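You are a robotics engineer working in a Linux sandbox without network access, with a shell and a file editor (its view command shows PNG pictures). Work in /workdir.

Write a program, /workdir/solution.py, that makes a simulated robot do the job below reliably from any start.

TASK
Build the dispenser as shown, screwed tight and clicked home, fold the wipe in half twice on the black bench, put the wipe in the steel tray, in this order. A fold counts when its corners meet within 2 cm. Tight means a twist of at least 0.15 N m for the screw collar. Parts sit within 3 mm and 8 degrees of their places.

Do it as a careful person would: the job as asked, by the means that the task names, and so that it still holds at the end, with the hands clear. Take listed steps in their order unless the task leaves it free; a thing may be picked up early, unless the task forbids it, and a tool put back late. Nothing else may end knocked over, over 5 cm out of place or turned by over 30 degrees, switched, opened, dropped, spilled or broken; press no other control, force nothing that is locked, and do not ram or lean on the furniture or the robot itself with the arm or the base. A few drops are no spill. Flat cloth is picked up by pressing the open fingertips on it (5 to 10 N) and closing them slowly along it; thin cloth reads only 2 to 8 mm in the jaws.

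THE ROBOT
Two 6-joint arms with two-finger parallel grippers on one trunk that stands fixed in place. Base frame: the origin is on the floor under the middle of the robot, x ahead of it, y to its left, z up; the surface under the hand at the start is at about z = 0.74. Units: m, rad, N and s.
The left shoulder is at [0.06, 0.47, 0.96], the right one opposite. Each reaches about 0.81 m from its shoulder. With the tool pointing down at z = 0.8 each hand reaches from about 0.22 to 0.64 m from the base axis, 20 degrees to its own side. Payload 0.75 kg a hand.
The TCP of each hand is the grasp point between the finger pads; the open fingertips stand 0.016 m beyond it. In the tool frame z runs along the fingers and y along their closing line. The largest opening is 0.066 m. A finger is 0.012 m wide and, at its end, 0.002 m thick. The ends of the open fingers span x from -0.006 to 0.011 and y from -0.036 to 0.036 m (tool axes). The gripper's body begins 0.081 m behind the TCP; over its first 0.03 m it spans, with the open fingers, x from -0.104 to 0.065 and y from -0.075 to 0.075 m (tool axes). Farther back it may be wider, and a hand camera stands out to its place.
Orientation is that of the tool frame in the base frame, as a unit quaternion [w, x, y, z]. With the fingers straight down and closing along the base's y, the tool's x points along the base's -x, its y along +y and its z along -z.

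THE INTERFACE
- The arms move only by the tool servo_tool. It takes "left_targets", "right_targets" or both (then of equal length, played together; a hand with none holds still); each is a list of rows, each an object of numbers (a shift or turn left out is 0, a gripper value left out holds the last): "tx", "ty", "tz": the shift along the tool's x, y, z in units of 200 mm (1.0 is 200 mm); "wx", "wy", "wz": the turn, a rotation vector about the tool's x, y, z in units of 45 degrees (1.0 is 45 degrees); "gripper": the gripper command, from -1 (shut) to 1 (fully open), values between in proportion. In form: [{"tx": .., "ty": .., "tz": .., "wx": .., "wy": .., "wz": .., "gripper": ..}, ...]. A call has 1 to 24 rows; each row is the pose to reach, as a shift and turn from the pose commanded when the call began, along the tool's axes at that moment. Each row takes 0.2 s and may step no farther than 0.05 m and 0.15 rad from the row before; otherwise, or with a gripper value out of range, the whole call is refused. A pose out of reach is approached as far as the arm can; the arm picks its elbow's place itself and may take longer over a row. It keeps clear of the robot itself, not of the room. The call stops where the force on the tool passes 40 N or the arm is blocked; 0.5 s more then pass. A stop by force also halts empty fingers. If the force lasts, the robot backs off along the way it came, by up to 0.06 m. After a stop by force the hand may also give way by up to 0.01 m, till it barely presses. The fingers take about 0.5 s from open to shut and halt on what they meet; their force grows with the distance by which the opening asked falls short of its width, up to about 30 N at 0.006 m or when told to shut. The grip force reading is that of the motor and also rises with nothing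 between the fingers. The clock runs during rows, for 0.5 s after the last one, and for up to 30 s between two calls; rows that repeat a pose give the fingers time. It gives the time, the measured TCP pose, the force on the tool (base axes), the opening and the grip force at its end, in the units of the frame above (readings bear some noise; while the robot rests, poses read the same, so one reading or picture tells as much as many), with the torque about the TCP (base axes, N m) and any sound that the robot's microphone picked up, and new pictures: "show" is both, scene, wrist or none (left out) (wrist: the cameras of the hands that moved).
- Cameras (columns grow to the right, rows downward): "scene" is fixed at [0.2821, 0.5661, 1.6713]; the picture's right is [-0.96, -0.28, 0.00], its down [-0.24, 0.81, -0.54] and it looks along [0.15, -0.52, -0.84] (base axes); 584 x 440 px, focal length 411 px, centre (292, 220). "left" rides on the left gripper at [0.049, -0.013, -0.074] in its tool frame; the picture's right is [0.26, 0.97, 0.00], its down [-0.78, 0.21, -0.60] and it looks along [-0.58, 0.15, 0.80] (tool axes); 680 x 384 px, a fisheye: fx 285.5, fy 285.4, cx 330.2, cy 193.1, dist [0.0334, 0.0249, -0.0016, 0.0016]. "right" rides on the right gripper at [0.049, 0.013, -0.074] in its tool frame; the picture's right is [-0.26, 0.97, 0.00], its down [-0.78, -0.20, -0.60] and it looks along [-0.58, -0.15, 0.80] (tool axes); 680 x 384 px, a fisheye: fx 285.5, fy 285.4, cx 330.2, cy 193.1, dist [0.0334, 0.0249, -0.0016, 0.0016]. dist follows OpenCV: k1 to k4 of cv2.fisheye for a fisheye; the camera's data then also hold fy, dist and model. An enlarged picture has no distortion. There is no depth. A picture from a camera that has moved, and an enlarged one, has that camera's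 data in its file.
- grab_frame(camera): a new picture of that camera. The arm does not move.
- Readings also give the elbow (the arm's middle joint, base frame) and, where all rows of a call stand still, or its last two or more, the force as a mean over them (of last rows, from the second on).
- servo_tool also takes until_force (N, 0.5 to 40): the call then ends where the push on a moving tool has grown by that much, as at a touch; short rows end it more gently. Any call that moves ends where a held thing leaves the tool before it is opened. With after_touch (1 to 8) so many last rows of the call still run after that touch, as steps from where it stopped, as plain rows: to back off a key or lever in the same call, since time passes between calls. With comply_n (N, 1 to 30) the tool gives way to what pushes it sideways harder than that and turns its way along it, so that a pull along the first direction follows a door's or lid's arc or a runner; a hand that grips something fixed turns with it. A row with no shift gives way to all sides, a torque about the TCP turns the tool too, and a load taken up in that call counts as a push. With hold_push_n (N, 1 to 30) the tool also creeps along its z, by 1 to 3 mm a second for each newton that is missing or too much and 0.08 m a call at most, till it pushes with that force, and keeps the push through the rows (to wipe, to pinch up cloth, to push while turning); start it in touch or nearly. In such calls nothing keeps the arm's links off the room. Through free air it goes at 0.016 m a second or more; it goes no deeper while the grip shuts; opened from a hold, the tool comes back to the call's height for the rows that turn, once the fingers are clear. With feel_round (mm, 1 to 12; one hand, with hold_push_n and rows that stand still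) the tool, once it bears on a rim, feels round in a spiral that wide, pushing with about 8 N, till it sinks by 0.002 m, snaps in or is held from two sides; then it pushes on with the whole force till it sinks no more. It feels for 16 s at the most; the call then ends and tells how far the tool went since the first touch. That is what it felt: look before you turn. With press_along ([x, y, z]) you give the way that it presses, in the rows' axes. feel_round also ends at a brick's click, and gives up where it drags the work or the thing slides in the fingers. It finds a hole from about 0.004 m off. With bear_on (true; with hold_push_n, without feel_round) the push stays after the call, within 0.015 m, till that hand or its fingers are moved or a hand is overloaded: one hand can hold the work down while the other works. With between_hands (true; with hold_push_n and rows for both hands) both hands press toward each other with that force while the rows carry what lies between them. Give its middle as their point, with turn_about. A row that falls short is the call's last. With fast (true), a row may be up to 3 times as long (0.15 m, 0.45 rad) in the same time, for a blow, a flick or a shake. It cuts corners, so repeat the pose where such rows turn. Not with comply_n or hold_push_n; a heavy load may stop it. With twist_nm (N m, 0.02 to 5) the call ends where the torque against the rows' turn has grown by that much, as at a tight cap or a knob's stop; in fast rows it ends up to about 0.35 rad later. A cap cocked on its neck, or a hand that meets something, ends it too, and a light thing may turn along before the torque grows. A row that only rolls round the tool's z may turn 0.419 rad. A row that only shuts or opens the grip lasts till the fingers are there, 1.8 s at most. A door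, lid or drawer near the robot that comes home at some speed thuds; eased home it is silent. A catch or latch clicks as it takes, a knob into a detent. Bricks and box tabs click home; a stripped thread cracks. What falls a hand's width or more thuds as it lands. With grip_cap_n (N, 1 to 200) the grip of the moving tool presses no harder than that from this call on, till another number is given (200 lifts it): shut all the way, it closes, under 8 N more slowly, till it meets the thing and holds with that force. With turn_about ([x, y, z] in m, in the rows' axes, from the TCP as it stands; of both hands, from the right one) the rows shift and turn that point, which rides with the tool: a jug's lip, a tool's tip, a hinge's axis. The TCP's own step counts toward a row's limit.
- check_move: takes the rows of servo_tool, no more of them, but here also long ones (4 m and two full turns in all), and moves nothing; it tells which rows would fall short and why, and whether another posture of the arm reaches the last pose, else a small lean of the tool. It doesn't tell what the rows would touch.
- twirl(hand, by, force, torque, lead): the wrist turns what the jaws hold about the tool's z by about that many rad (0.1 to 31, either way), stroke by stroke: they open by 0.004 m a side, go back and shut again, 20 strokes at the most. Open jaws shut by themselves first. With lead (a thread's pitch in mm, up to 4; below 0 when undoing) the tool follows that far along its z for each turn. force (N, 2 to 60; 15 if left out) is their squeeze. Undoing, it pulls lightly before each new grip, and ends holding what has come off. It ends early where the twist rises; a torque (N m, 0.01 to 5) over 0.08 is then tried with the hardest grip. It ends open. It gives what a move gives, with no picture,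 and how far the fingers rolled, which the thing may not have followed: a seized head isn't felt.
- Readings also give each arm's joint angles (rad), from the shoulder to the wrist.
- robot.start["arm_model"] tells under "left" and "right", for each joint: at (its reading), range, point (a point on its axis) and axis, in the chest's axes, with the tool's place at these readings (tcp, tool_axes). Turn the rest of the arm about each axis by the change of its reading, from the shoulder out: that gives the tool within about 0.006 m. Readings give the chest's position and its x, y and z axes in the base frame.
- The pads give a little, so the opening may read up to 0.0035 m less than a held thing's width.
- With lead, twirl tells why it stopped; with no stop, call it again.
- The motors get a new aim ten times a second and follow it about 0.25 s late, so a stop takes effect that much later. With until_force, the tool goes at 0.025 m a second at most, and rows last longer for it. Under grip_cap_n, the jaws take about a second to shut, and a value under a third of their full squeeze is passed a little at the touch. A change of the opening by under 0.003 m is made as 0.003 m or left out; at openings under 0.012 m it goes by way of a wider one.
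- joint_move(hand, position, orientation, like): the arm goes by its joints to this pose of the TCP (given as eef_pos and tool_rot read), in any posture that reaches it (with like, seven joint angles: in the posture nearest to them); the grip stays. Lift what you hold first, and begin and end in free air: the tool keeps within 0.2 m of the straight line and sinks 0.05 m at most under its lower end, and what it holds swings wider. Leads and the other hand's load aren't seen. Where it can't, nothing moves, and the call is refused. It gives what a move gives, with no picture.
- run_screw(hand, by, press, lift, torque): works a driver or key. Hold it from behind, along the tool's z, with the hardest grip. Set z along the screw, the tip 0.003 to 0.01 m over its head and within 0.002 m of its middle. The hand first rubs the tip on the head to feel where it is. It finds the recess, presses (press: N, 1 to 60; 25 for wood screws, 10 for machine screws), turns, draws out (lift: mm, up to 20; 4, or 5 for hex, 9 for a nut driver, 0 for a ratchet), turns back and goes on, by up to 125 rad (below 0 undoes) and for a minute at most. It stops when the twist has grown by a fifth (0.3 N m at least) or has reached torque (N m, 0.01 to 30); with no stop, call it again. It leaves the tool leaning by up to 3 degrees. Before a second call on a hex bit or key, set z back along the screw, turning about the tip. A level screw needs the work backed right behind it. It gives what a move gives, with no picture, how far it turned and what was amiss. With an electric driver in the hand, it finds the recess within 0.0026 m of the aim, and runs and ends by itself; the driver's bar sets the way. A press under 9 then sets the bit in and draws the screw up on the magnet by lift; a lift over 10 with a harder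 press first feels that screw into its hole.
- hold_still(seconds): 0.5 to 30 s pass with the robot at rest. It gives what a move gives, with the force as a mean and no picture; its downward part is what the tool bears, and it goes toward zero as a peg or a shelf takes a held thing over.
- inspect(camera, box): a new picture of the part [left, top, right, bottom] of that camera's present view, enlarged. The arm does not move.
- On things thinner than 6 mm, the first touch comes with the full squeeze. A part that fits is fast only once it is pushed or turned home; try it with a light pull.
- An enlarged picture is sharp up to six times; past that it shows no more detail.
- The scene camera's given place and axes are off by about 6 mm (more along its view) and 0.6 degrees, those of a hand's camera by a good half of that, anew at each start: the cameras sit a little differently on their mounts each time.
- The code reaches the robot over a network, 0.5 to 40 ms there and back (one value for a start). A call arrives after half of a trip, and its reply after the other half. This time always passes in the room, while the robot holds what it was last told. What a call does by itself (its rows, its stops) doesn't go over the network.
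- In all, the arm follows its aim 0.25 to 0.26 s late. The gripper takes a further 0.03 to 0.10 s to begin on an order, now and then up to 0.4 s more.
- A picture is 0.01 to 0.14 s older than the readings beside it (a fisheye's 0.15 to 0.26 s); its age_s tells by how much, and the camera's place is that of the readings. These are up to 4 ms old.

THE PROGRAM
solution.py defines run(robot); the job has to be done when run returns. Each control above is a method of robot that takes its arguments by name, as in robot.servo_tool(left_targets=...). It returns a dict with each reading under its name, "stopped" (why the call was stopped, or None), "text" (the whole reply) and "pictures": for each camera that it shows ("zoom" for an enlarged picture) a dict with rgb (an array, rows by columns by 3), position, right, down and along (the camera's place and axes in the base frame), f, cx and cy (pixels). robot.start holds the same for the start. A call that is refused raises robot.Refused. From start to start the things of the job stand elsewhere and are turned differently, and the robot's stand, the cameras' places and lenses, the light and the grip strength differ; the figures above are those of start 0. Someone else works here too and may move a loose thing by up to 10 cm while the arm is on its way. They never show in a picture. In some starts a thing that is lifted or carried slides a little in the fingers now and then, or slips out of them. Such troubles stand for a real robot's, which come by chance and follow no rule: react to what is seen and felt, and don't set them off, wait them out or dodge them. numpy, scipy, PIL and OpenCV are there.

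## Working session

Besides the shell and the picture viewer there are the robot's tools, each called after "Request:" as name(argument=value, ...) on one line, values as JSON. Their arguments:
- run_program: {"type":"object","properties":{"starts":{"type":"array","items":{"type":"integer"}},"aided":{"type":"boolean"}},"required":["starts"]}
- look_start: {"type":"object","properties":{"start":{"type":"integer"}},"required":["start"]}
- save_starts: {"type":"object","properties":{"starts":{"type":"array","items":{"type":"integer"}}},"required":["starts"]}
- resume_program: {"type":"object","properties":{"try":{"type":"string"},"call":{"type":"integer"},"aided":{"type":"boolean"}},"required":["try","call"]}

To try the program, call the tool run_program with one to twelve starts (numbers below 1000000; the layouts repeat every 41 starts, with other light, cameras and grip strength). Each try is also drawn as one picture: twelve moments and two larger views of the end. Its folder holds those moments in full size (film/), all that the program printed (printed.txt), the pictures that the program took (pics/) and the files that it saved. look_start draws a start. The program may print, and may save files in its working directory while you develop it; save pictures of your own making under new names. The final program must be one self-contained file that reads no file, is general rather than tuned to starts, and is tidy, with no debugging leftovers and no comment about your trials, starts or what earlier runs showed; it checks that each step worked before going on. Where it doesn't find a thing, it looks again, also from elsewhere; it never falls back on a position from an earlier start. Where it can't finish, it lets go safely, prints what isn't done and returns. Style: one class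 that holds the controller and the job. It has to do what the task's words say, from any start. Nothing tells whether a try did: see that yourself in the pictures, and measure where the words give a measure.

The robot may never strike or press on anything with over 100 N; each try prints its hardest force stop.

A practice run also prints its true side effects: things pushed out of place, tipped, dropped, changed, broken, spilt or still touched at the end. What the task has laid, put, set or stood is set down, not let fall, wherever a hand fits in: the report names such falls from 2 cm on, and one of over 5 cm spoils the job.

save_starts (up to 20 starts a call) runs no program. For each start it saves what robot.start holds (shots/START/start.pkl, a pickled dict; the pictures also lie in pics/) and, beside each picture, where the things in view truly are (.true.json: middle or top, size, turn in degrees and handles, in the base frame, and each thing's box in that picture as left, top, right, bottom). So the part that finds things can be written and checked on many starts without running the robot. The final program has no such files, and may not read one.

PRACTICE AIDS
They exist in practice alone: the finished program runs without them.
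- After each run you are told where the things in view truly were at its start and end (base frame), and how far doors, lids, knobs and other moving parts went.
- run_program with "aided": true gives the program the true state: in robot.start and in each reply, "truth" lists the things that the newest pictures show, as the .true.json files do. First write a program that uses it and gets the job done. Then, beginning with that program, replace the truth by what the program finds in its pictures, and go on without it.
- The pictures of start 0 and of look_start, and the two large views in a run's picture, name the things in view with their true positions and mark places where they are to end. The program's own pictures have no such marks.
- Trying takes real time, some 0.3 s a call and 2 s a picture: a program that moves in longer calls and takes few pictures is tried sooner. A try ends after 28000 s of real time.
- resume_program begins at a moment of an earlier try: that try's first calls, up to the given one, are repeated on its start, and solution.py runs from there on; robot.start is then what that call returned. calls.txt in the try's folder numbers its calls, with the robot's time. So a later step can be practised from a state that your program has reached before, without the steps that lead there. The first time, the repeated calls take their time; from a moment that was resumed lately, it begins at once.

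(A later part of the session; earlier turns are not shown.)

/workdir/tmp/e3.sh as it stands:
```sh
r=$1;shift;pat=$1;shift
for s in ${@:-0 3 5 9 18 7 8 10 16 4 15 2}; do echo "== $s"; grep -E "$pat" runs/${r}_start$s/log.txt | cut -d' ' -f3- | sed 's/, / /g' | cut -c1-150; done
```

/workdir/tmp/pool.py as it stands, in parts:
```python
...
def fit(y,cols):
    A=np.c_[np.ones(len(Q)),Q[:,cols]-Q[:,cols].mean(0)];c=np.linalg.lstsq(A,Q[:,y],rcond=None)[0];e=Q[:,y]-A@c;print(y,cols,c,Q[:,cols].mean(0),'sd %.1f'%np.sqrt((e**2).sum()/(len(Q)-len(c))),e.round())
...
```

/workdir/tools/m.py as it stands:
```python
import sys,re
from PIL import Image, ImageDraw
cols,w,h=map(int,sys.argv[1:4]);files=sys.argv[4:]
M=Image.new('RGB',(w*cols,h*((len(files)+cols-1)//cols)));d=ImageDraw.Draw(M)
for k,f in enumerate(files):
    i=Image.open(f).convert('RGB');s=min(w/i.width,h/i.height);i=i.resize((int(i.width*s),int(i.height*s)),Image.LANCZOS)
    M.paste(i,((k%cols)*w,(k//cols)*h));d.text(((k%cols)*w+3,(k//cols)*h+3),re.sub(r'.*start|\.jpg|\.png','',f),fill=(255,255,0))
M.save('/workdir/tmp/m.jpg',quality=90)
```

```bash
cd /workdir && cat >> tmp/pool.py <<'E'
print()
for c in([2,4,6],[3,5,6],[2,4,6,9],[3,6,9],[3,6,8,9],[3,5,6,8],[2,3,6,8],[3,6,15],[2,6,15],[3,6,8,15]):fit(12,c)
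for c in([10],[10,8],[4,7,10,8],[5,7,8,15],[10,8,15],[10,2,15],[10,3,8,15]):fit(13,c)
E
python tmp/pool.py | tail -17; for s in 0 3 5 9 18 7 8 10 16 4 15 2; do grep "SEEN right" runs/035_start$s/log.txt | tail -1; done; f=""; for s in 0 3 18 7; do d=runs/035_start$s; f="$f $d/t10_leg.jpg $d/t14_leg.jpg $d/t16_laid.jpg $d/t18_smoothC.jpg"; done; python tools/m.py 4 400 300 $f
```

```text
12 [2, 4, 6] [-2.33  1.35 -0.12 -0.98] [224.78   1.49 209.83] sd 10.5 [  4.  -2.   0.  -1.   7.   1.   6.  -6. -11. -14.  25.  -5.  -5.  -5.  -1.  -5.  -7.  18.]
12 [3, 5, 6] [-2.33  1.74 -0.2  -1.68] [226.33  -4.24 209.83] sd 8.1 [ -2.  -6.   1.   2.   9.  -0.   1.  -9. -14.   2.   9.  -7.  -4.  -5.   6.  -0.   1.  17.]
12 [2, 4, 6, 9] [-2.33  1.2  -0.01 -0.86  0.23] [224.78   1.49 209.83  35.67] sd 10.8 [  4.  -3.   0.   1.   7.  -1.   4.  -5. -11. -13.  23.  -6.  -6.  -5.  -1.  -3.  -6.  20.]
12 [3, 6, 9] [-2.33  1.57 -1.71  0.02] [226.33 209.83  35.67] sd 8.6 [ -2.  -3.  -2.   1.   8.  -1.   5.  -9. -12.  -1.  13.  -9.  -7.  -7.   3.   2.   4.  17.]
12 [3, 6, 8, 9] [ -2.33   1.14  -1.34 -13.29   0.11] [226.33 209.83   2.28  35.67] sd 7.3 [ -1.   1.  -2.  -2.   8.   1.   3.   0. -18.  -5.  11.  -5.   1.  -5.   5.  -0.  -1.   9.]
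12 [3, 5, 6, 8] [ -2.33   1.34  -0.14  -1.44 -11.77] [226.33  -4.24 209.83   2.28] sd 7.1 [ -1.   0.  -1.  -2.   9.   2.   2.  -1. -18.  -3.   8.  -5.   2.  -4.   6.  -1.  -1.   9.]
12 [2, 3, 6, 8] [ -2.33  -0.44   1.56  -1.59 -14.39] [224.78 226.33 209.83   2.28] sd 7.1 [ -3.   4.  -2.  -2.   8.   2.   4.  -1. -18.  -1.   7.  -6.   1.  -7.   5.  -0.   1.   7.]
12 [3, 6, 15] [-2.33  1.28 -1.41  0.37] [226.33 209.83  -0.44] sd 7.3 [-1. -0.  0.  5.  9.  1. -3. -6. -9. -2.  1. -9. -5. -9.  2.  2.  7. 16.]
12 [2, 6, 15] [-2.33  1.08 -0.75  0.57] [224.78 209.83  -0.44] sd 7.4 [  3.   1.   0.   5.  10.   3.  -4.  -2.  -6. -14.   3.  -6.  -3.  -8.  -2.   2.   4.  15.]
12 [3, 6, 8, 15] [ -2.33   1.    -1.22 -11.16   0.31] [226.33 209.83   2.28  -0.44] sd 6.3 [ -1.   4.  -1.   1.   9.   3.  -1.   1. -14.  -5.   1.  -5.   1.  -8.   3.   1.   3.   8.]
13 [10] [-2.89  0.39] [20.17] sd 9.4 [ -5.  -7.   8.   3.   6.   7. -10.  -3.  -1.  11.  -6.   1.   3. -12. -14.   2.  -4.  24.]
13 [10, 8] [ -2.89   0.46 -13.18] [20.17  2.28] sd 8.0 [ -7.  -4.   4.  -2.   7.   8. -10.   5.  -7.   6. -11.   4.  11.  -7. -10.   5.  -4.  11.]
13 [4, 7, 10, 8] [ -2.89  -0.17   0.37   0.37 -16.2 ] [ 1.49 24.24 20.17  2.28] sd 7.8 [ -7.  -3.   2.  -2.   8.   8.  -8.   8.  -5.   4.  -2.   1.   9.  -9. -14.   4.  -2.   7.]
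13 [5, 7, 8, 15] [ -2.89  -0.27   0.49 -17.15  -0.14] [-4.24 24.24  2.28 -0.44] sd 8.3 [ -6.  -4.   0.  -5.   7.   6.  -9.   9.  -6.   2.   3.  -0.   9.  -8. -13.   8.  -3.  11.]
13 [10, 8, 15] [ -2.89   0.41 -15.43  -0.2 ] [20.17  2.28 -0.44] sd 7.8 [ -7.  -4.   3.  -5.   7.   8.  -6.   6.  -9.   6.  -4.   4.  10.  -7. -10.   3.  -7.  11.]
13 [10, 2, 15] [-2.89  0.79  0.88 -0.05] [ 20.17 224.78  -0.44] sd 8.1 [ -9. -14.   2.   0.  13.   8.  -2.   1.  -0.   3.  -4.  -1.   3.  -5. -11.   7.  -3.  12.]
13 [10, 3, 8, 15] [ -2.89   0.42   0.06 -15.05  -0.21] [ 20.17 226.33   2.28  -0.44] sd 8.1 [ -8.  -5.   3.  -5.   8.   8.  -5.   6.  -9.   6.  -4.   4.  10.  -7. -10.   4.  -7.  11.]
79 157s SEEN right vision [-14.6  -1.1] truth
72 156s SEEN right vision [-40.1   6.8] truth
89 170s SEEN right vision [-19.8 -15.1] truth
81 162s SEEN right vision [-19.   8.] truth
87 166s SEEN right vision [ 6.6 15.2] truth
83 169s SEEN right vision [-19.4   7.8] truth
88 172s SEEN right vision [-11.1  25.3] truth
81 164s SEEN right vision [-17.   12.3] truth
76 154s SEEN right vision [-21.9  13. ] truth
89 174s SEEN right vision [-26.5  19.5] truth
77 156s SEEN right vision [-15.8  -9.1] truth
80 167s SEEN right vision [ 3.5 28.3] truth
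```

View /workdir/tmp/m.jpg

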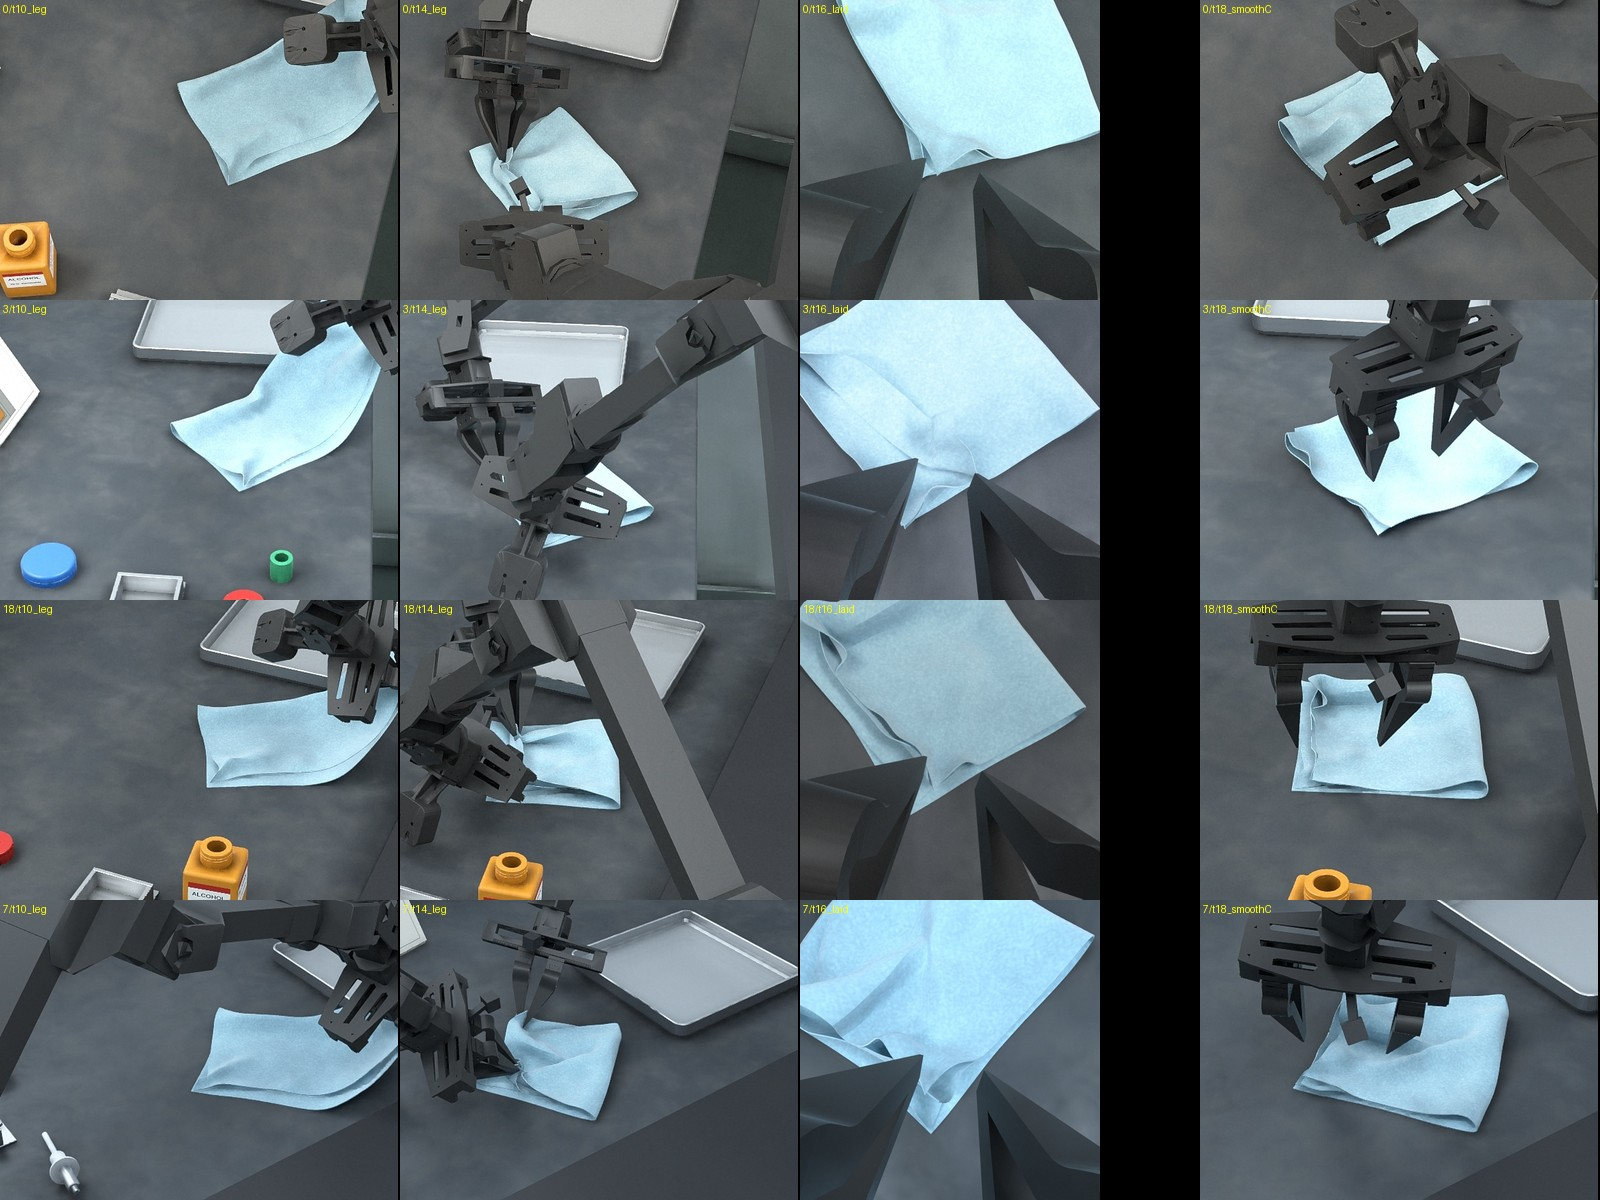

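```bash
cd /workdir && ls -t dev | head -40 | tr '\n' ' '; for r in 021 022 023 024; do d=$(ls -d runs/${r}_* | head -1); echo; echo "#### $d ($(ls -d runs/${r}_* | wc -l))"; awk '/^def run\(robot\)/{f=1} f{print}' $d/solution.py | cut -c1-260 | head -50; done
```

```text
cloth18.py spy2.py plan3.py cloth17.py cloth16.py cloth_util.py cloth15.py plan1.py plan2.py cloth14.py cloth13.py cloth12.py cloth11.py cloth10.py cloth9.py cloth8.py cloth7.py spy.py cloth6.py cloth5.py cache.py cloth4.py cloth3.py cloth2.py peck1.py fine2.py fine1.py util.py asm1.py survey0.py grip1.py cloth1.py 
#### runs/021_start0 (12)
def run(robot):
    j=Cloth(robot)
    try:main(j,robot)
    except Exception:j.note(traceback.format_exc());print(traceback.format_exc()[-200:])
def main(j,robot):
    L,R=j.arms;j.begin();mm=j.mm
    k=[0,3,5,9,18,7,8,10,12,4,15,2].index(j.layout)
    j.swivel=[1,0,0.5][k%3];high=k//3%2;slide=[0.012,0][k//6];j.note('VARIANT',j.swivel,high,slide)
    if high:
        j.arch=j.arch[:3]+[(0.89,0.062),(0.955,0.036)];j.drape=np.vstack([j.drape[:4],[[0.045,0,0.06],[0.028,0,0.034]]])
    j.find_wipe();j.note('CORNERS',mm(j.wipe));j.park(R);cloud=j.obstacles();j.slide=slide
    plan=j.plan_first_fold(j.wipe,cloud);j.note('PLAN',plan.cost,mm(plan.result));j.fold(plan);j.slide=0.012
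    j.find_wipe();j.note('CORNERS',mm(j.wipe));j.park(R);j.shot('FOLD',j.wipe.mean(0),0.18);j.save('fold1')
    plan=j.plan_second_fold(j.wipe,cloud);j.note('PLAN',plan.cost,mm(plan.result));j.fold(plan)
    j.find_wipe();j.note('CORNERS',mm(j.wipe));j.park(R);j.shot('FOLD',j.wipe.mean(0),0.12);j.save('fold2')
    o=j.outwards(j.wipe)[0];plan=j.plan_laying(j.wipe[0],o,cloud);up=j.take_corners(plan.hold);T=j.places['tray'].pose[:3,3]
    j.carry([up,j.displaced(up,Z*0.19-o*0.06),plan.stops[0]],0.02);j.call('hold_still',seconds=1.0);j.shot('top',T+Z*0.1,0.17)
    j.carry(plan.stops);j.release(plan.stops[-1]);j.park(R);j.shot('END',T,0.13)

#### runs/022_start0 (12)
def run(robot):
    j=Cloth(robot)
    try:main(j,robot)
    except Exception:j.note(traceback.format_exc());print(traceback.format_exc()[-200:])
VAR=[(22,0.36),(22,1),(11,1),(2,1),(11,0.6),(30,0.36)]
def main(j,robot):
    L,R=j.arms;j.begin();mm=j.mm
    k=[0,3,5,9,18,7,8,10,12,4,15,2].index(j.layout);cloud=j.obstacles()
    order=[np.argmin(norm(j.own+j.gauge-c)) for c in j.wipe]
    def corners():
        c=j.own[order]+j.gauge;c[:,2]=BENCH;return c
    plan=j.plan_first_fold(j.wipe,cloud);idx=plan.hold.indices;out=plan.hold.outwards
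    for t in range(5):
        d0,ratio=VAR[(k+t)%6];j.note('VARIANT',d0,ratio);c=corners()[idx]
        start=j.displaced(plan.hold.stances,c-out*d0/1000-[s.point for s in plan.hold.stances])
        for s in start:
            T=j.tiptoe(s.point,s.yaw,s.lean);j.travel(s.arm,shifted(T,Z*0.03),OPENING);j.touch_down(s.arm,T)
        def rel(tag):
            o=[]
            for a,i,u in zip(j.arms,idx,out):
                B=np.array([u,np.cross(Z,u),Z]);o.append(((j.own[order][i]+j.gauge-apply(j.tool(a),TIP))@B.T*1000).round().astype(int).tolist())
            j.note('REL',tag,o,'W',*['%.1f'%(a.width*1000) for a in j.arms],'own',order[idx[0]],order[idx[1]])
        T0=[j.tool(a) for a in j.arms]
        for end in ((0.045,0.03,0.015,0) if t==0 else (0,)):
            for _ in range(4):
                widths=np.r_[np.arange(end,max(a.width for a in j.arms),0.005)[::-1],end,end];moves=[]
                for a,u,T in zip(j.arms,out,T0):
                    op=np.minimum(widths,a.width)
                    moves.append((a,[j.joints(a,shifted(T,u*ratio*(o-OPENING)/2)) for o in op]+j.loading(a,TIP,3),op))
                if not j.drive(moves,free=False,steady=True,grip_cap_n=200)['stopped']:break
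            if t==0:
                for a in j.arms:j.hand(a,'close')
                rel('close')
        j.note('SLID',[((offset(T,j.tool(a),TIP)[:3])@np.array([u,np.cross(Z,u),Z]).T*1000).round().astype(int).tolist() for a,u,T in zip(j.arms,out,T0)])
        down=j.displaced(start,[apply(j.tool(s.arm),TIP)-s.point for s in start])
        up=j.displaced(down,Z*0.035-out*0.003-out.mean(0)*0.01);j.carry([down,up],0.012)
        for a in j.arms:j.anchor(a);j.hand(a,'held')
        rel('held')
        if t==4:break
        low=j.displaced(down,Z*0.01-out*0.003+out.mean(0)*0.008);j.carry([up,low],0.012);tips=[apply(j.tool(a),TIP) for a in j.arms]
        j.call('servo_tool',**{a.name+'_targets':[{'gripper':1}]*2 for a in j.arms});j.carry([low,j.displaced(low,Z*0.03)]);j.shot('laid')
        j.note('LAND',[((j.own[order][i]+j.gauge-p)@np.array([u,np.cross(Z,u),Z]).T*1000).round().astype(int).tolist() for i,u,p in zip(idx,out,tips)])
    res=plan.result;ex=unit(res[3]-res[0]);o=res[:2].mean(0);ey=np.cross(Z,ex);D=norm(up[0].point-up[1].point)
    def stop(base,s,z,sw):
        r=[]
        for b in base:
            side=np.sign((b.point-o)@ey);r.append(Record(**{**vars(b),'point':o+ex*s+ey*side*D/2+Z*z,'yaw':b.yaw-side*sw*np.pi/4}))
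        return r
    def low(tag):
        j.shot(tag,o+Z*0.1,0.22);c=(j.own+j.gauge-o)@np.array([ex,ey,Z]).T;c=c[np.argsort(c[:,2])[:2]];j.note('LOW',tag,(c[np.argsort(-c[:,1])]*1000).round().astype(int).tolist())

#### runs/023_start0 (12)

#### runs/024_start0 (12)
def run(robot):
    j=Cloth(robot)
    try:main(j,robot)
    except Exception:j.note(traceback.format_exc());print(traceback.format_exc()[-200:])


class Spy:
    def __init__(s,robot,job):s.r=robot;s.j=job;s.start=robot.start;s.Refused=robot.Refused
    def __getattr__(s,name):
        def f(**a):
            r=getattr(s.r,name)(**a)
            for w in r.get('truth',None) or []:
                if w['name']=='wipe' and r.get('pictures'):s.j.own=np.array(w['own_corners']);s.j.wc=np.array(w['centre']);s.j.hull=np.array(w['corners'])
            return r
        return f
def rel(j,C,P):return (apply(inverse(C),np.array(P))*1000).round().astype(int).tolist()
def seen(j,route,miss):
    c=j.own+j.gauge;d=(c-route.target[:3,3]);low=d[(d[:,2]<0.02)&(norm(d)<0.1)]
    t=(low.mean(0)*[1,1,0]) if len(low) else None
    R=route.target[:3,:3]
    j.note('SEEN',route.arm.name,'vision',None if miss is None else (miss@R)[:2],'truth',*[(x@R) for x in low])
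    return miss if miss is not None and (t is None or norm(miss-t)<0.012) else t if t is not None else np.zeros(3)
Cloth.seen=seen
old_probe=Cloth.probe
def probe(j,name,tag,arms=()):
    old_probe(j,name,tag,arms)
    if name=='wipe' and tag not in('shut',):
        for r in j.routes:
            C=r.source if tag in('set','held') else r.target;tip=apply(j.tool(r.arm),TIP);c=j.own+j.gauge
            near=[p for p in c if norm(p-tip)<0.09 or norm(p-C[:3,3])<0.09]
            j.note('AT',j.phase,tag,r.arm.name[0],'tip',rel(j,C,tip),'corners',*[rel(j,C,p) for p in near],'w','%.1f'%(r.arm.width*1000))
Cloth.probe=probe
def gaps(j,tag):
    j.shot(tag,j.wc,0.17);c=j.own;j.note('GAPS',tag,[round(1000*norm((c[a]-c[b]))) for a in range(4) for b in range(a)])
LIST=[0,3,5,9,18,7,8,10,12,4,15,2]
def variant(k):
    F,S=FIRST_FOLD,SECOND_FOLD
    F.bite,F.slide,a=[(0.0156,(0.008,0.008,0),0.018),(0.008,(0.004,0.02,0),0.013),(0.008,(0.014,0.014,0),0.012)][k%3]
    h=(k//3)%2
    F.lay=[(-0.03,a,0.29,0.8,0,0,1),(0.04,a,0.22,0.8,0,0,1),((0.16,0.15)[h],a,(0.11,0.125)[h],0.8,0,0,1)]
    F.close=[(0.08,a,(0.065,0.09)[h],0.4,0,0,1),(0.04+a-0.012,a+0.001,(0.035,0.05)[h],0.1,0,0,1),(a+0.005,a+0.003,0.01,0,0,0,2)]
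    S.bite,S.slide=[(0.012,(0.008,0.008,0)),(0.012,(0.0,0.018,0))][k%2]
    if k//2 in(0,3):S.lean=0.7
    if k//2 in(1,4):S.lean=0.35
    if k//2==2:
        S.lean=0.9;S.lay=[(0.2,0.016,0.115,0.3,-0.4,0.7,2)]
        S.close=[(0.13,0.016,0.12,0.8,0,0.7,1),(0.07,0.016,0.09,1.2,0.4,0.7,1),(0.035,0.014,0.05,1.5,0.6,0.7,1),(0.012,0.012,0.016,1.57,0.7,0.7,4)]
    if k//2==5:
        S.lean=0.6;S.close=[(0.13,0.016,0.12,-0.6,-0.1,0.5,1),(0.07,0.016,0.09,-1.0,0.3,0.4,1),(0.035,0.016,0.05,-1.3,0.6,0.2,1),(0.017,0.016,0.016,-1.4,0.8,0.1,4)]
def main(j,robot):
```

```bash
cd /workdir && for s in 0 3 5 9 18 7 8 10 12 4 15 2; do grep -E "VARIANT|REL held|LAND|SLID|!!" runs/022_start$s/log.txt | cut -d' ' -f3- | sed 's/, / /g; s/own.*//; s/.*!!.*force.*/F/; s/.*!!.*left the tool.*/L/; s/.*!!.*/?/' | tr '\n' ' ' | sed "s/VARIANT/\n/g" | awk -v s=$s 'NF{print $1,$2,"s"s,"t"(n++),$0}' | cut -d' ' -f1-4,8-; done | sort -k1,1n -k2,2n -k4,4 | cut -c1-170
```

```text
2 1 s4 t0 F F SLID ((-22 8 0) (-21 -9 0)) REL held ((-4 0 -1) (22 -2 -29)) W 1.5 0.0  LAND ((15 -10 -1) (14 8 -6)) 
2 1 s9 t0 L F SLID ((-21 -1 0) (-24 -6 0)) REL held ((6 2 0) (2 1 -4)) W 1.5 0.8  LAND ((20 -4 -4) (19 1 -14)) 
2 1 s12 t1 SLID ((-21 8 0) (-22 -6 0)) REL held ((-3 -1 1) (5 0 0)) W 1.0 1.5  LAND ((21 -3 -9) (22 7 -14)) 
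2 1 s5 t1 SLID ((-25 -2 0) (-24 5 0)) REL held ((5 -1 6) (5 -1 1)) W 1.7 1.8  LAND ((18 -14 -6) (22 -9 -6)) 
2 1 s10 t2 SLID ((-29 1 0) (-26 -6 0)) REL held ((13 0 11) (3 0 4)) W 2.6 1.0  LAND ((26 -2 0) (23 2 -5)) 
2 1 s3 t2 SLID ((-24 3 0) (-28 -3 0)) REL held ((8 0 16) (2 0 3)) W 2.2 1.4  LAND ((29 -5 5) (25 3 -7)) 
2 1 s0 t3 SLID ((-25 2 0) (-25 -3 0)) REL held ((14 0 4) (7 -2 0)) W 2.2 2.2  LAND ((27 -7 -8) (25 0 -8)) 
2 1 s8 t3 SLID ((-8 0 0) (-22 -4 0)) REL held ((2 1 1) (22 3 7)) W 1.5 2.2  LAND ((10 -11 -8) (32 9 -10)) 
2 1 s2 t4 SLID ((-27 0 -1) (-27 -4 0)) REL held ((13 1 11) (5 1 1)) W 1.9 1.5  
2 1 s7 t4 SLID ((-25 2 0) (-21 -5 0)) REL held ((7 -1 12) (1 0 0)) W 1.5 1.1  
11 0.6000 s15 t0 F F SLID ((-25 1 7) (-16 0 -4)) REL held ((50 3 -52) (37 -8 -45)) W 0.0 0.0  LAND ((43 -5 -28) (27 4 -17)) 
11 0.6000 s18 t0 SLID ((-12 1 0) (-10 -12 0)) REL held ((12 -1 4) (10 0 -2)) W 1.7 1.7  LAND ((24 -6 -10) (25 1 -8)) 
11 0.6000 s4 t1 SLID ((-7 6 -1) (-7 -4 0)) REL held ((3 1 12) (0 1 5)) W 2.2 1.5  LAND ((15 1 3) (16 7 -7)) 
11 0.6000 s9 t1 F SLID ((-10 0 0) (-9 -7 0)) REL held ((16 3 7) (2 1 4)) W 1.5 0.4  LAND ((25 -1 -3) (24 10 -12)) 
11 0.6000 s12 t2 SLID ((-11 5 0) (-10 -3 0)) REL held ((9 1 7) (6 -1 -1)) W 2.0 1.8  LAND ((21 0 -8) (24 11 -14)) 
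11 0.6000 s5 t2 SLID ((-12 -2 0) (-15 7 0)) REL held ((7 -1 5) (2 -1 2)) W 1.8 1.8  LAND ((31 -3 -11) (27 -9 -8)) 
11 0.6000 s10 t3 SLID ((-17 2 0) (-15 -4 0)) REL held ((16 0 10) (3 0 3)) W 2.4 1.9  LAND ((29 -2 0) (28 6 -5)) 
11 0.6000 s3 t3 SLID ((-12 0 0) (-13 -3 0)) REL held ((11 1 13) (3 -1 3)) W 1.8 1.8  LAND ((24 1 5) (26 7 -6)) 
11 0.6000 s0 t4 SLID ((-11 -1 0) (-13 0 0)) REL held ((17 -3 4) (9 -2 -1)) W 2.2 1.4  
11 0.6000 s8 t4 SLID ((-5 -1 0) (-16 -3 0)) REL held ((8 0 1) (20 3 15)) W 1.9 1.9  
11 1 s12 t0 SLID ((-21 5 0) (-23 -7 0)) REL held ((11 2 8) (8 -1 -2)) W 1.9 1.7  LAND ((25 -3 -9) (27 3 -12)) 
11 1 s5 t0 SLID ((-22 -7 0) (-21 -6 0)) REL held ((6 -1 -1) (15 -1 1)) W 2.0 2.2  LAND ((19 -5 -6) (31 -4 -6)) 
11 1 s10 t1 SLID ((-33 -2 0) (-29 -5 0)) REL held ((20 -1 11) (12 0 0)) W 2.6 2.2  LAND ((46 0 2) (35 0 -7)) 
11 1 s3 t1 SLID ((-24 4 0) (-27 -2 0)) REL held ((10 1 13) (12 1 -1)) W 1.8 1.8  LAND ((33 -9 6) (38 -2 -7)) 
11 1 s0 t2 SLID ((-25 4 0) (-25 0 0)) REL held ((19 -4 1) (12 -2 1)) W 2.2 1.4  LAND ((38 -11 -7) (36 1 -9)) 
11 1 s8 t2 SLID ((-5 2 0) (-22 -5 0)) REL held ((5 1 1) (23 6 3)) W 1.2 2.2  LAND ((17 -13 -8) (34 -9 -10)) 
11 1 s2 t3 SLID ((-27 2 0) (-27 -7 0)) REL held ((22 2 7) (12 1 1)) W 2.4 1.4  LAND ((41 -19 1) (36 -4 -6)) 
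11 1 s7 t3 SLID ((-28 -1 0) (-21 -8 0)) REL held ((8 -1 13) (2 -1 1)) W 1.9 1.5  LAND ((30 -13 1) (28 2 -8)) 
11 1 s15 t4 SLID ((-28 7 0) (-30 2 0)) REL held ((17 -2 9) (19 -4 5)) W 2.5 1.5  
11 1 s18 t4 SLID ((-23 3 0) (-31 -1 0)) REL held ((14 -2 11) (2 0 -1)) W 2.3 2.3  
22 0.3600 s0 t0 L SLID ((-7 2 0) (-5 -4 0)) REL held ((15 0 4) (16 -3 0)) W 1.8 1.8  LAND ((27 -2 -8) (26 -5 -6)) 
22 0.3600 s8 t0 SLID ((-4 0 0) (-11 0 0)) REL held ((-5 0 0) (17 5 2)) W 1.2 2.2  LAND ((6 -3 -7) (18 3 -8)) 
22 0.3600 s2 t1 SLID ((-7 -2 0) (-8 -8 0)) REL held ((22 0 14) (15 1 -2)) W 2.9 1.9  LAND ((35 -7 6) (31 -6 -3)) 
22 0.3600 s7 t1 SLID ((-5 -1 0) (-5 2 0)) REL held ((19 0 4) (7 -1 2)) W 1.5 2.3  LAND ((24 -15 -9) (27 -12 -9)) 
22 0.3600 s15 t2 SLID ((-12 -4 0) (-13 0 0)) REL held ((27 0 3) (25 -3 16)) W 1.9 1.9  LAND ((43 1 -8) (34 -12 9)) 
22 0.3600 s18 t2 SLID ((-5 0 0) (-10 -2 0)) REL held ((26 -2 0) (18 -1 5)) W 2.0 2.3  LAND ((38 -2 -11) (33 -16 -7)) 
22 0.3600 s4 t3 SLID ((-5 2 0) (-6 -6 0)) REL held ((12 1 12) (11 2 34)) W 2.0 1.5  LAND ((28 10 3) (28 16 7)) 
22 0.3600 s9 t3 SLID ((-6 1 0) (-11 0 0)) REL held ((20 4 4) (8 1 29)) W 2.3 1.9  LAND ((40 -1 -7) (47 11 -13)) 
22 0.3600 s12 t4 L SLID ((-5 9 0) (-7 -2 0)) REL held ((16 3 3) (23 0 1)) W 1.8 1.7  
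22 0.3600 s5 t4 SLID ((-7 2 0) (-12 2 0)) REL held ((26 -4 11) (9 -3 15)) W 2.0 1.6  
22 1 s10 t0 SLID ((-27 3 0) (-28 -7 0)) REL held ((17 1 11) (12 6 -3)) W 2.2 2.2  LAND ((39 -8 4) (41 3 0)) 
22 1 s3 t0 SLID ((-23 6 0) (-27 1 0)) REL held ((11 1 13) (18 9 -1)) W 2.2 1.8  LAND ((34 -1 4) (53 3 -6)) 
22 1 s0 t1 SLID ((-25 0 0) (-21 -3 0)) REL held ((20 -2 -1) (16 0 -2)) W 2.2 1.8  LAND ((45 -1 -12) (37 -1 -7)) 
22 1 s8 t1 SLID ((-7 2 0) (-23 -3 0)) REL held ((7 0 1) (23 -13 3)) W 1.5 2.8  LAND ((21 -10 -8) (38 -5 -7)) 
22 1 s2 t2 SLID ((-27 0 0) (-27 -7 0)) REL held ((29 -3 12) (17 1 1)) W 1.9 1.4  LAND ((43 -19 0) (38 -2 -5)) 
22 1 s7 t2 SLID ((-32 0 0) (-22 -8 0)) REL held ((24 -1 21) (6 -1 1)) W 1.9 1.9  LAND ((41 -24 -4) (29 -3 -9)) 
22 1 s15 t3 SLID ((-30 2 0) (-27 5 0)) REL held ((29 8 0) (18 -4 3)) W 1.5 1.9  LAND ((48 -1 -6) (23 16 -10)) 
22 1 s18 t3 SLID ((-27 1 0) (-33 0 0)) REL held ((28 -1 10) (25 -4 19)) W 2.6 1.7  LAND ((42 -3 -8) (37 -26 -11)) 
22 1 s4 t4 SLID ((-22 7 0) (-25 1 0)) REL held ((20 3 16) (23 3 21)) W 2.5 1.5  
22 1 s9 t4 F F SLID ((-17 1 0) (-30 0 0)) REL held ((17 3 1) (4 0 26)) W 1.5 1.5  
30 0.3600 s2 t0 SLID ((-6 1 0) (-8 -7 0)) REL held ((14 1 13) (19 -2 -2)) W 2.2 1.5  LAND ((28 -1 5) (35 -5 -7)) 
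30 0.3600 s7 t0 SLID ((-7 5 0) (-11 1 0)) REL held ((21 -1 2) (15 -3 14)) W 1.9 1.5  LAND ((23 -19 -10) (43 -8 -7)) 
30 0.3600 s15 t1 SLID ((-15 1 2) (-13 0 0)) REL held ((25 7 -5) (11 3 29)) W 1.5 2.2  LAND ((37 14 -15) (31 -11 17)) 
30 0.3600 s18 t1 SLID ((-6 -1 0) (-10 -1 0)) REL held ((26 -2 1) (12 -1 11)) W 2.0 1.7  LAND ((40 -3 -10) (31 -12 -4)) 
30 0.3600 s4 t2 SLID ((-12 -1 0) (-11 1 0)) REL held ((14 1 13) (7 -1 34)) W 2.5 1.8  LAND ((33 8 1) (34 12 14)) 
30 0.3600 s9 t2 SLID ((-7 1 0) (-12 0 0)) REL held ((20 4 2) (-1 3 31)) W 1.5 1.5  LAND ((40 1 -8) (35 -8 15)) 
30 0.3600 s12 t3 SLID ((-9 2 0) (-13 3 0)) REL held ((15 3 7) (30 -11 7)) W 1.8 1.7  LAND ((32 17 -6) (45 10 -12)) 
30 0.3600 s5 t3 SLID ((-12 4 0) (-13 0 0)) REL held ((29 -10 5) (28 -5 6)) W 1.9 1.9  LAND ((43 -7 -8) (44 -14 -6)) 
30 0.3600 s10 t4 SLID ((-11 0 0) (-12 0 0)) REL held ((29 -9 11) (-1 0 27)) W 2.4 1.9  
30 0.3600 s3 t4 SLID ((-11 -1 0) (-11 2 0)) REL held ((19 5 27) (15 -2 13)) W 1.8 1.8  
```

```bash
cd /workdir && ls runs/022_start5/*.jpg | head -16 | xargs -n1 basename | tr '\n' ' '; f=""; for s in 5 12 3 18; do f="$f $(ls runs/022_start$s/*close.jpg | sed -n '1p;3p;5p;7p') $(ls runs/022_start$s/*held.jpg | head -1)"; done; python tools/m.py 5 320 240 $f
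```

```text
t00_close.jpg t01_close.jpg t02_close.jpg t03_close.jpg t04_close.jpg t05_close.jpg t06_close.jpg t07_close.jpg t08_held.jpg t09_held.jpg t10_laid.jpg t11_held.jpg t12_held.jpg t13_laid.jpg t14_held.jpg t15_held.jpg 
```

View /workdir/tmp/m.jpg

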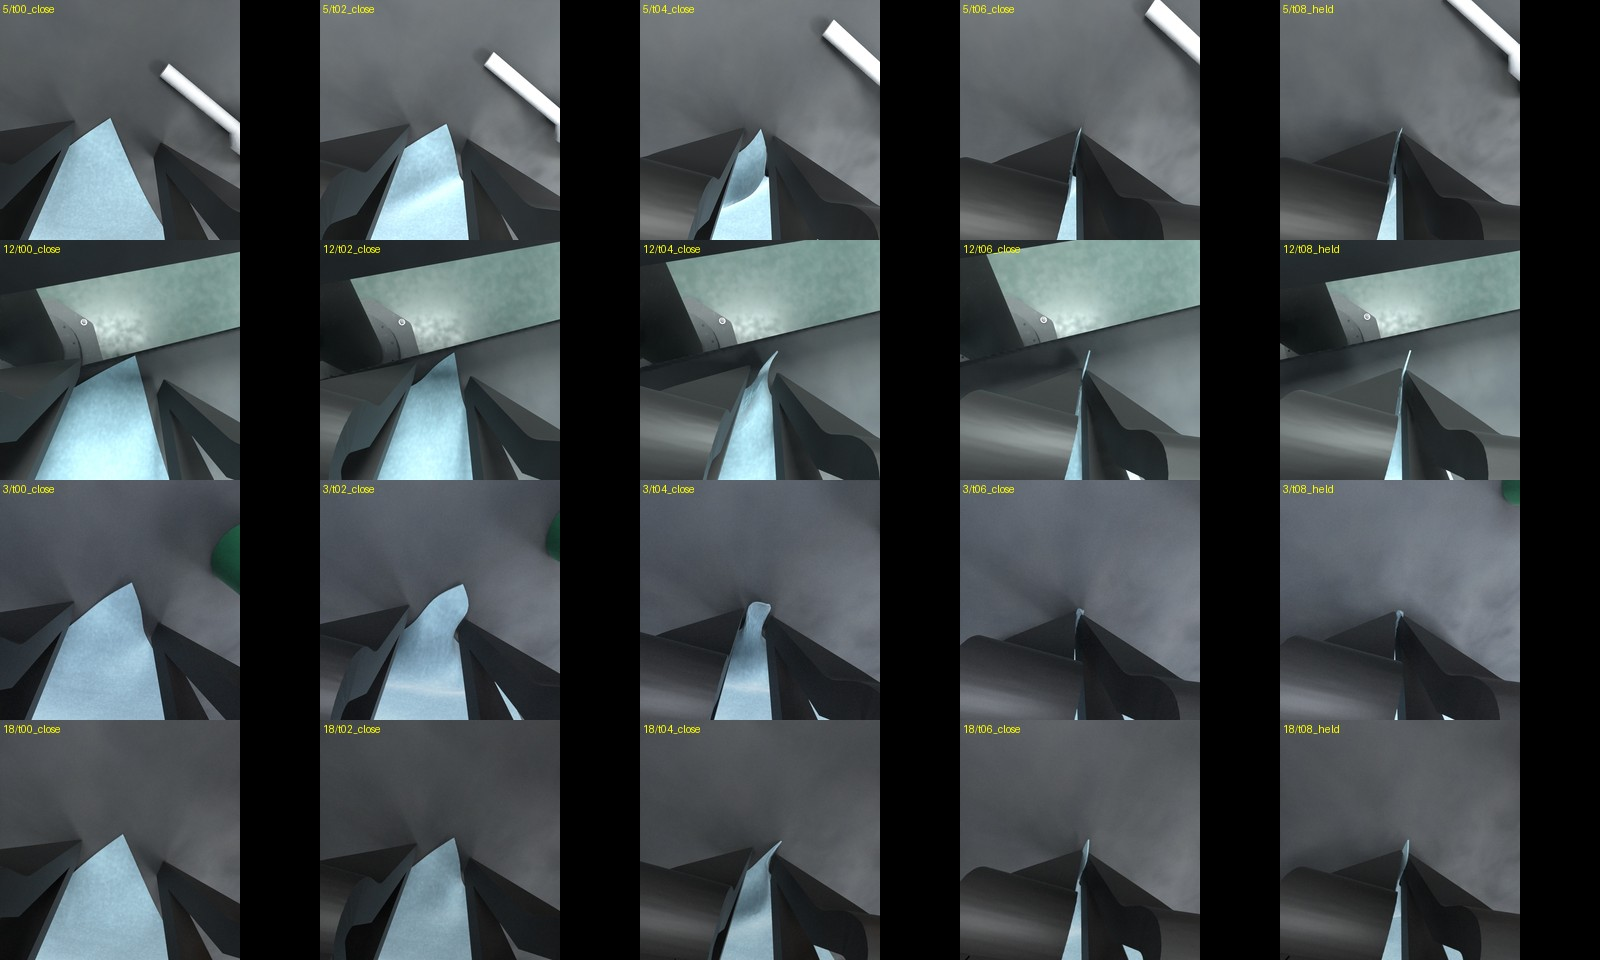

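```bash
cd /workdir; python tools/m.py 6 260 260 runs/036_start0/t16_corner.jpg runs/036_start3/t13_corner.jpg runs/036_start16/t13_corner.jpg runs/036_start13/t16_corner.jpg runs/036_start19/t16_corner.jpg runs/036_start2/t16_corner.jpg runs/036_start11/t16_corner.jpg runs/036_start47/t20_corner.jpg runs/036_start1/t13_corner.jpg runs/036_start11/t15_corner.jpg runs/036_start47/t19_corner.jpg runs/036_start1/t12_corner.jpg runs/036_start0/t17_corner.jpg runs/036_start3/t14_corner.jpg runs/036_start16/t14_corner.jpg runs/036_start13/t17_corner.jpg runs/036_start19/t17_corner.jpg runs/036_start2/t17_corner.jpg; cp tmp/m.jpg tmp/m1.jpg; python tools/m.py 2 780 260 runs/036_start13/t00_wipe.jpg runs/036_start47/t00_wipe.jpg runs/036_start0/t13_wipe.jpg runs/036_start11/t13_wipe.jpg runs/036_start3/t19_wipe.jpg runs/036_start13/t21_wipe.jpg runs/036_start16/t19_wipe.jpg runs/036_start19/t22_wipe.jpg 2>&1 | tail -1; ls runs/036_start3/*wipe.jpg runs/036_start13/*wipe.jpg
```

```text
FileNotFoundError: [Errno 2] No such file or directory: 'runs/036_start13/t21_wipe.jpg'
runs/036_start13/t00_wipe.jpg
runs/036_start13/t10_wipe.jpg
runs/036_start13/t13_wipe.jpg
runs/036_start13/t22_wipe.jpg
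runs/036_start13/t24_wipe.jpg
runs/036_start13/t29_wipe.jpg
runs/036_start13/t30_wipe.jpg
runs/036_start13/t31_wipe.jpg
runs/036_start3/t00_wipe.jpg
runs/036_start3/t10_wipe.jpg
runs/036_start3/t19_wipe.jpg
runs/036_start3/t21_wipe.jpg
runs/036_start3/t26_wipe.jpg
runs/036_start3/t27_wipe.jpg
runs/036_start3/t28_wipe.jpg
```

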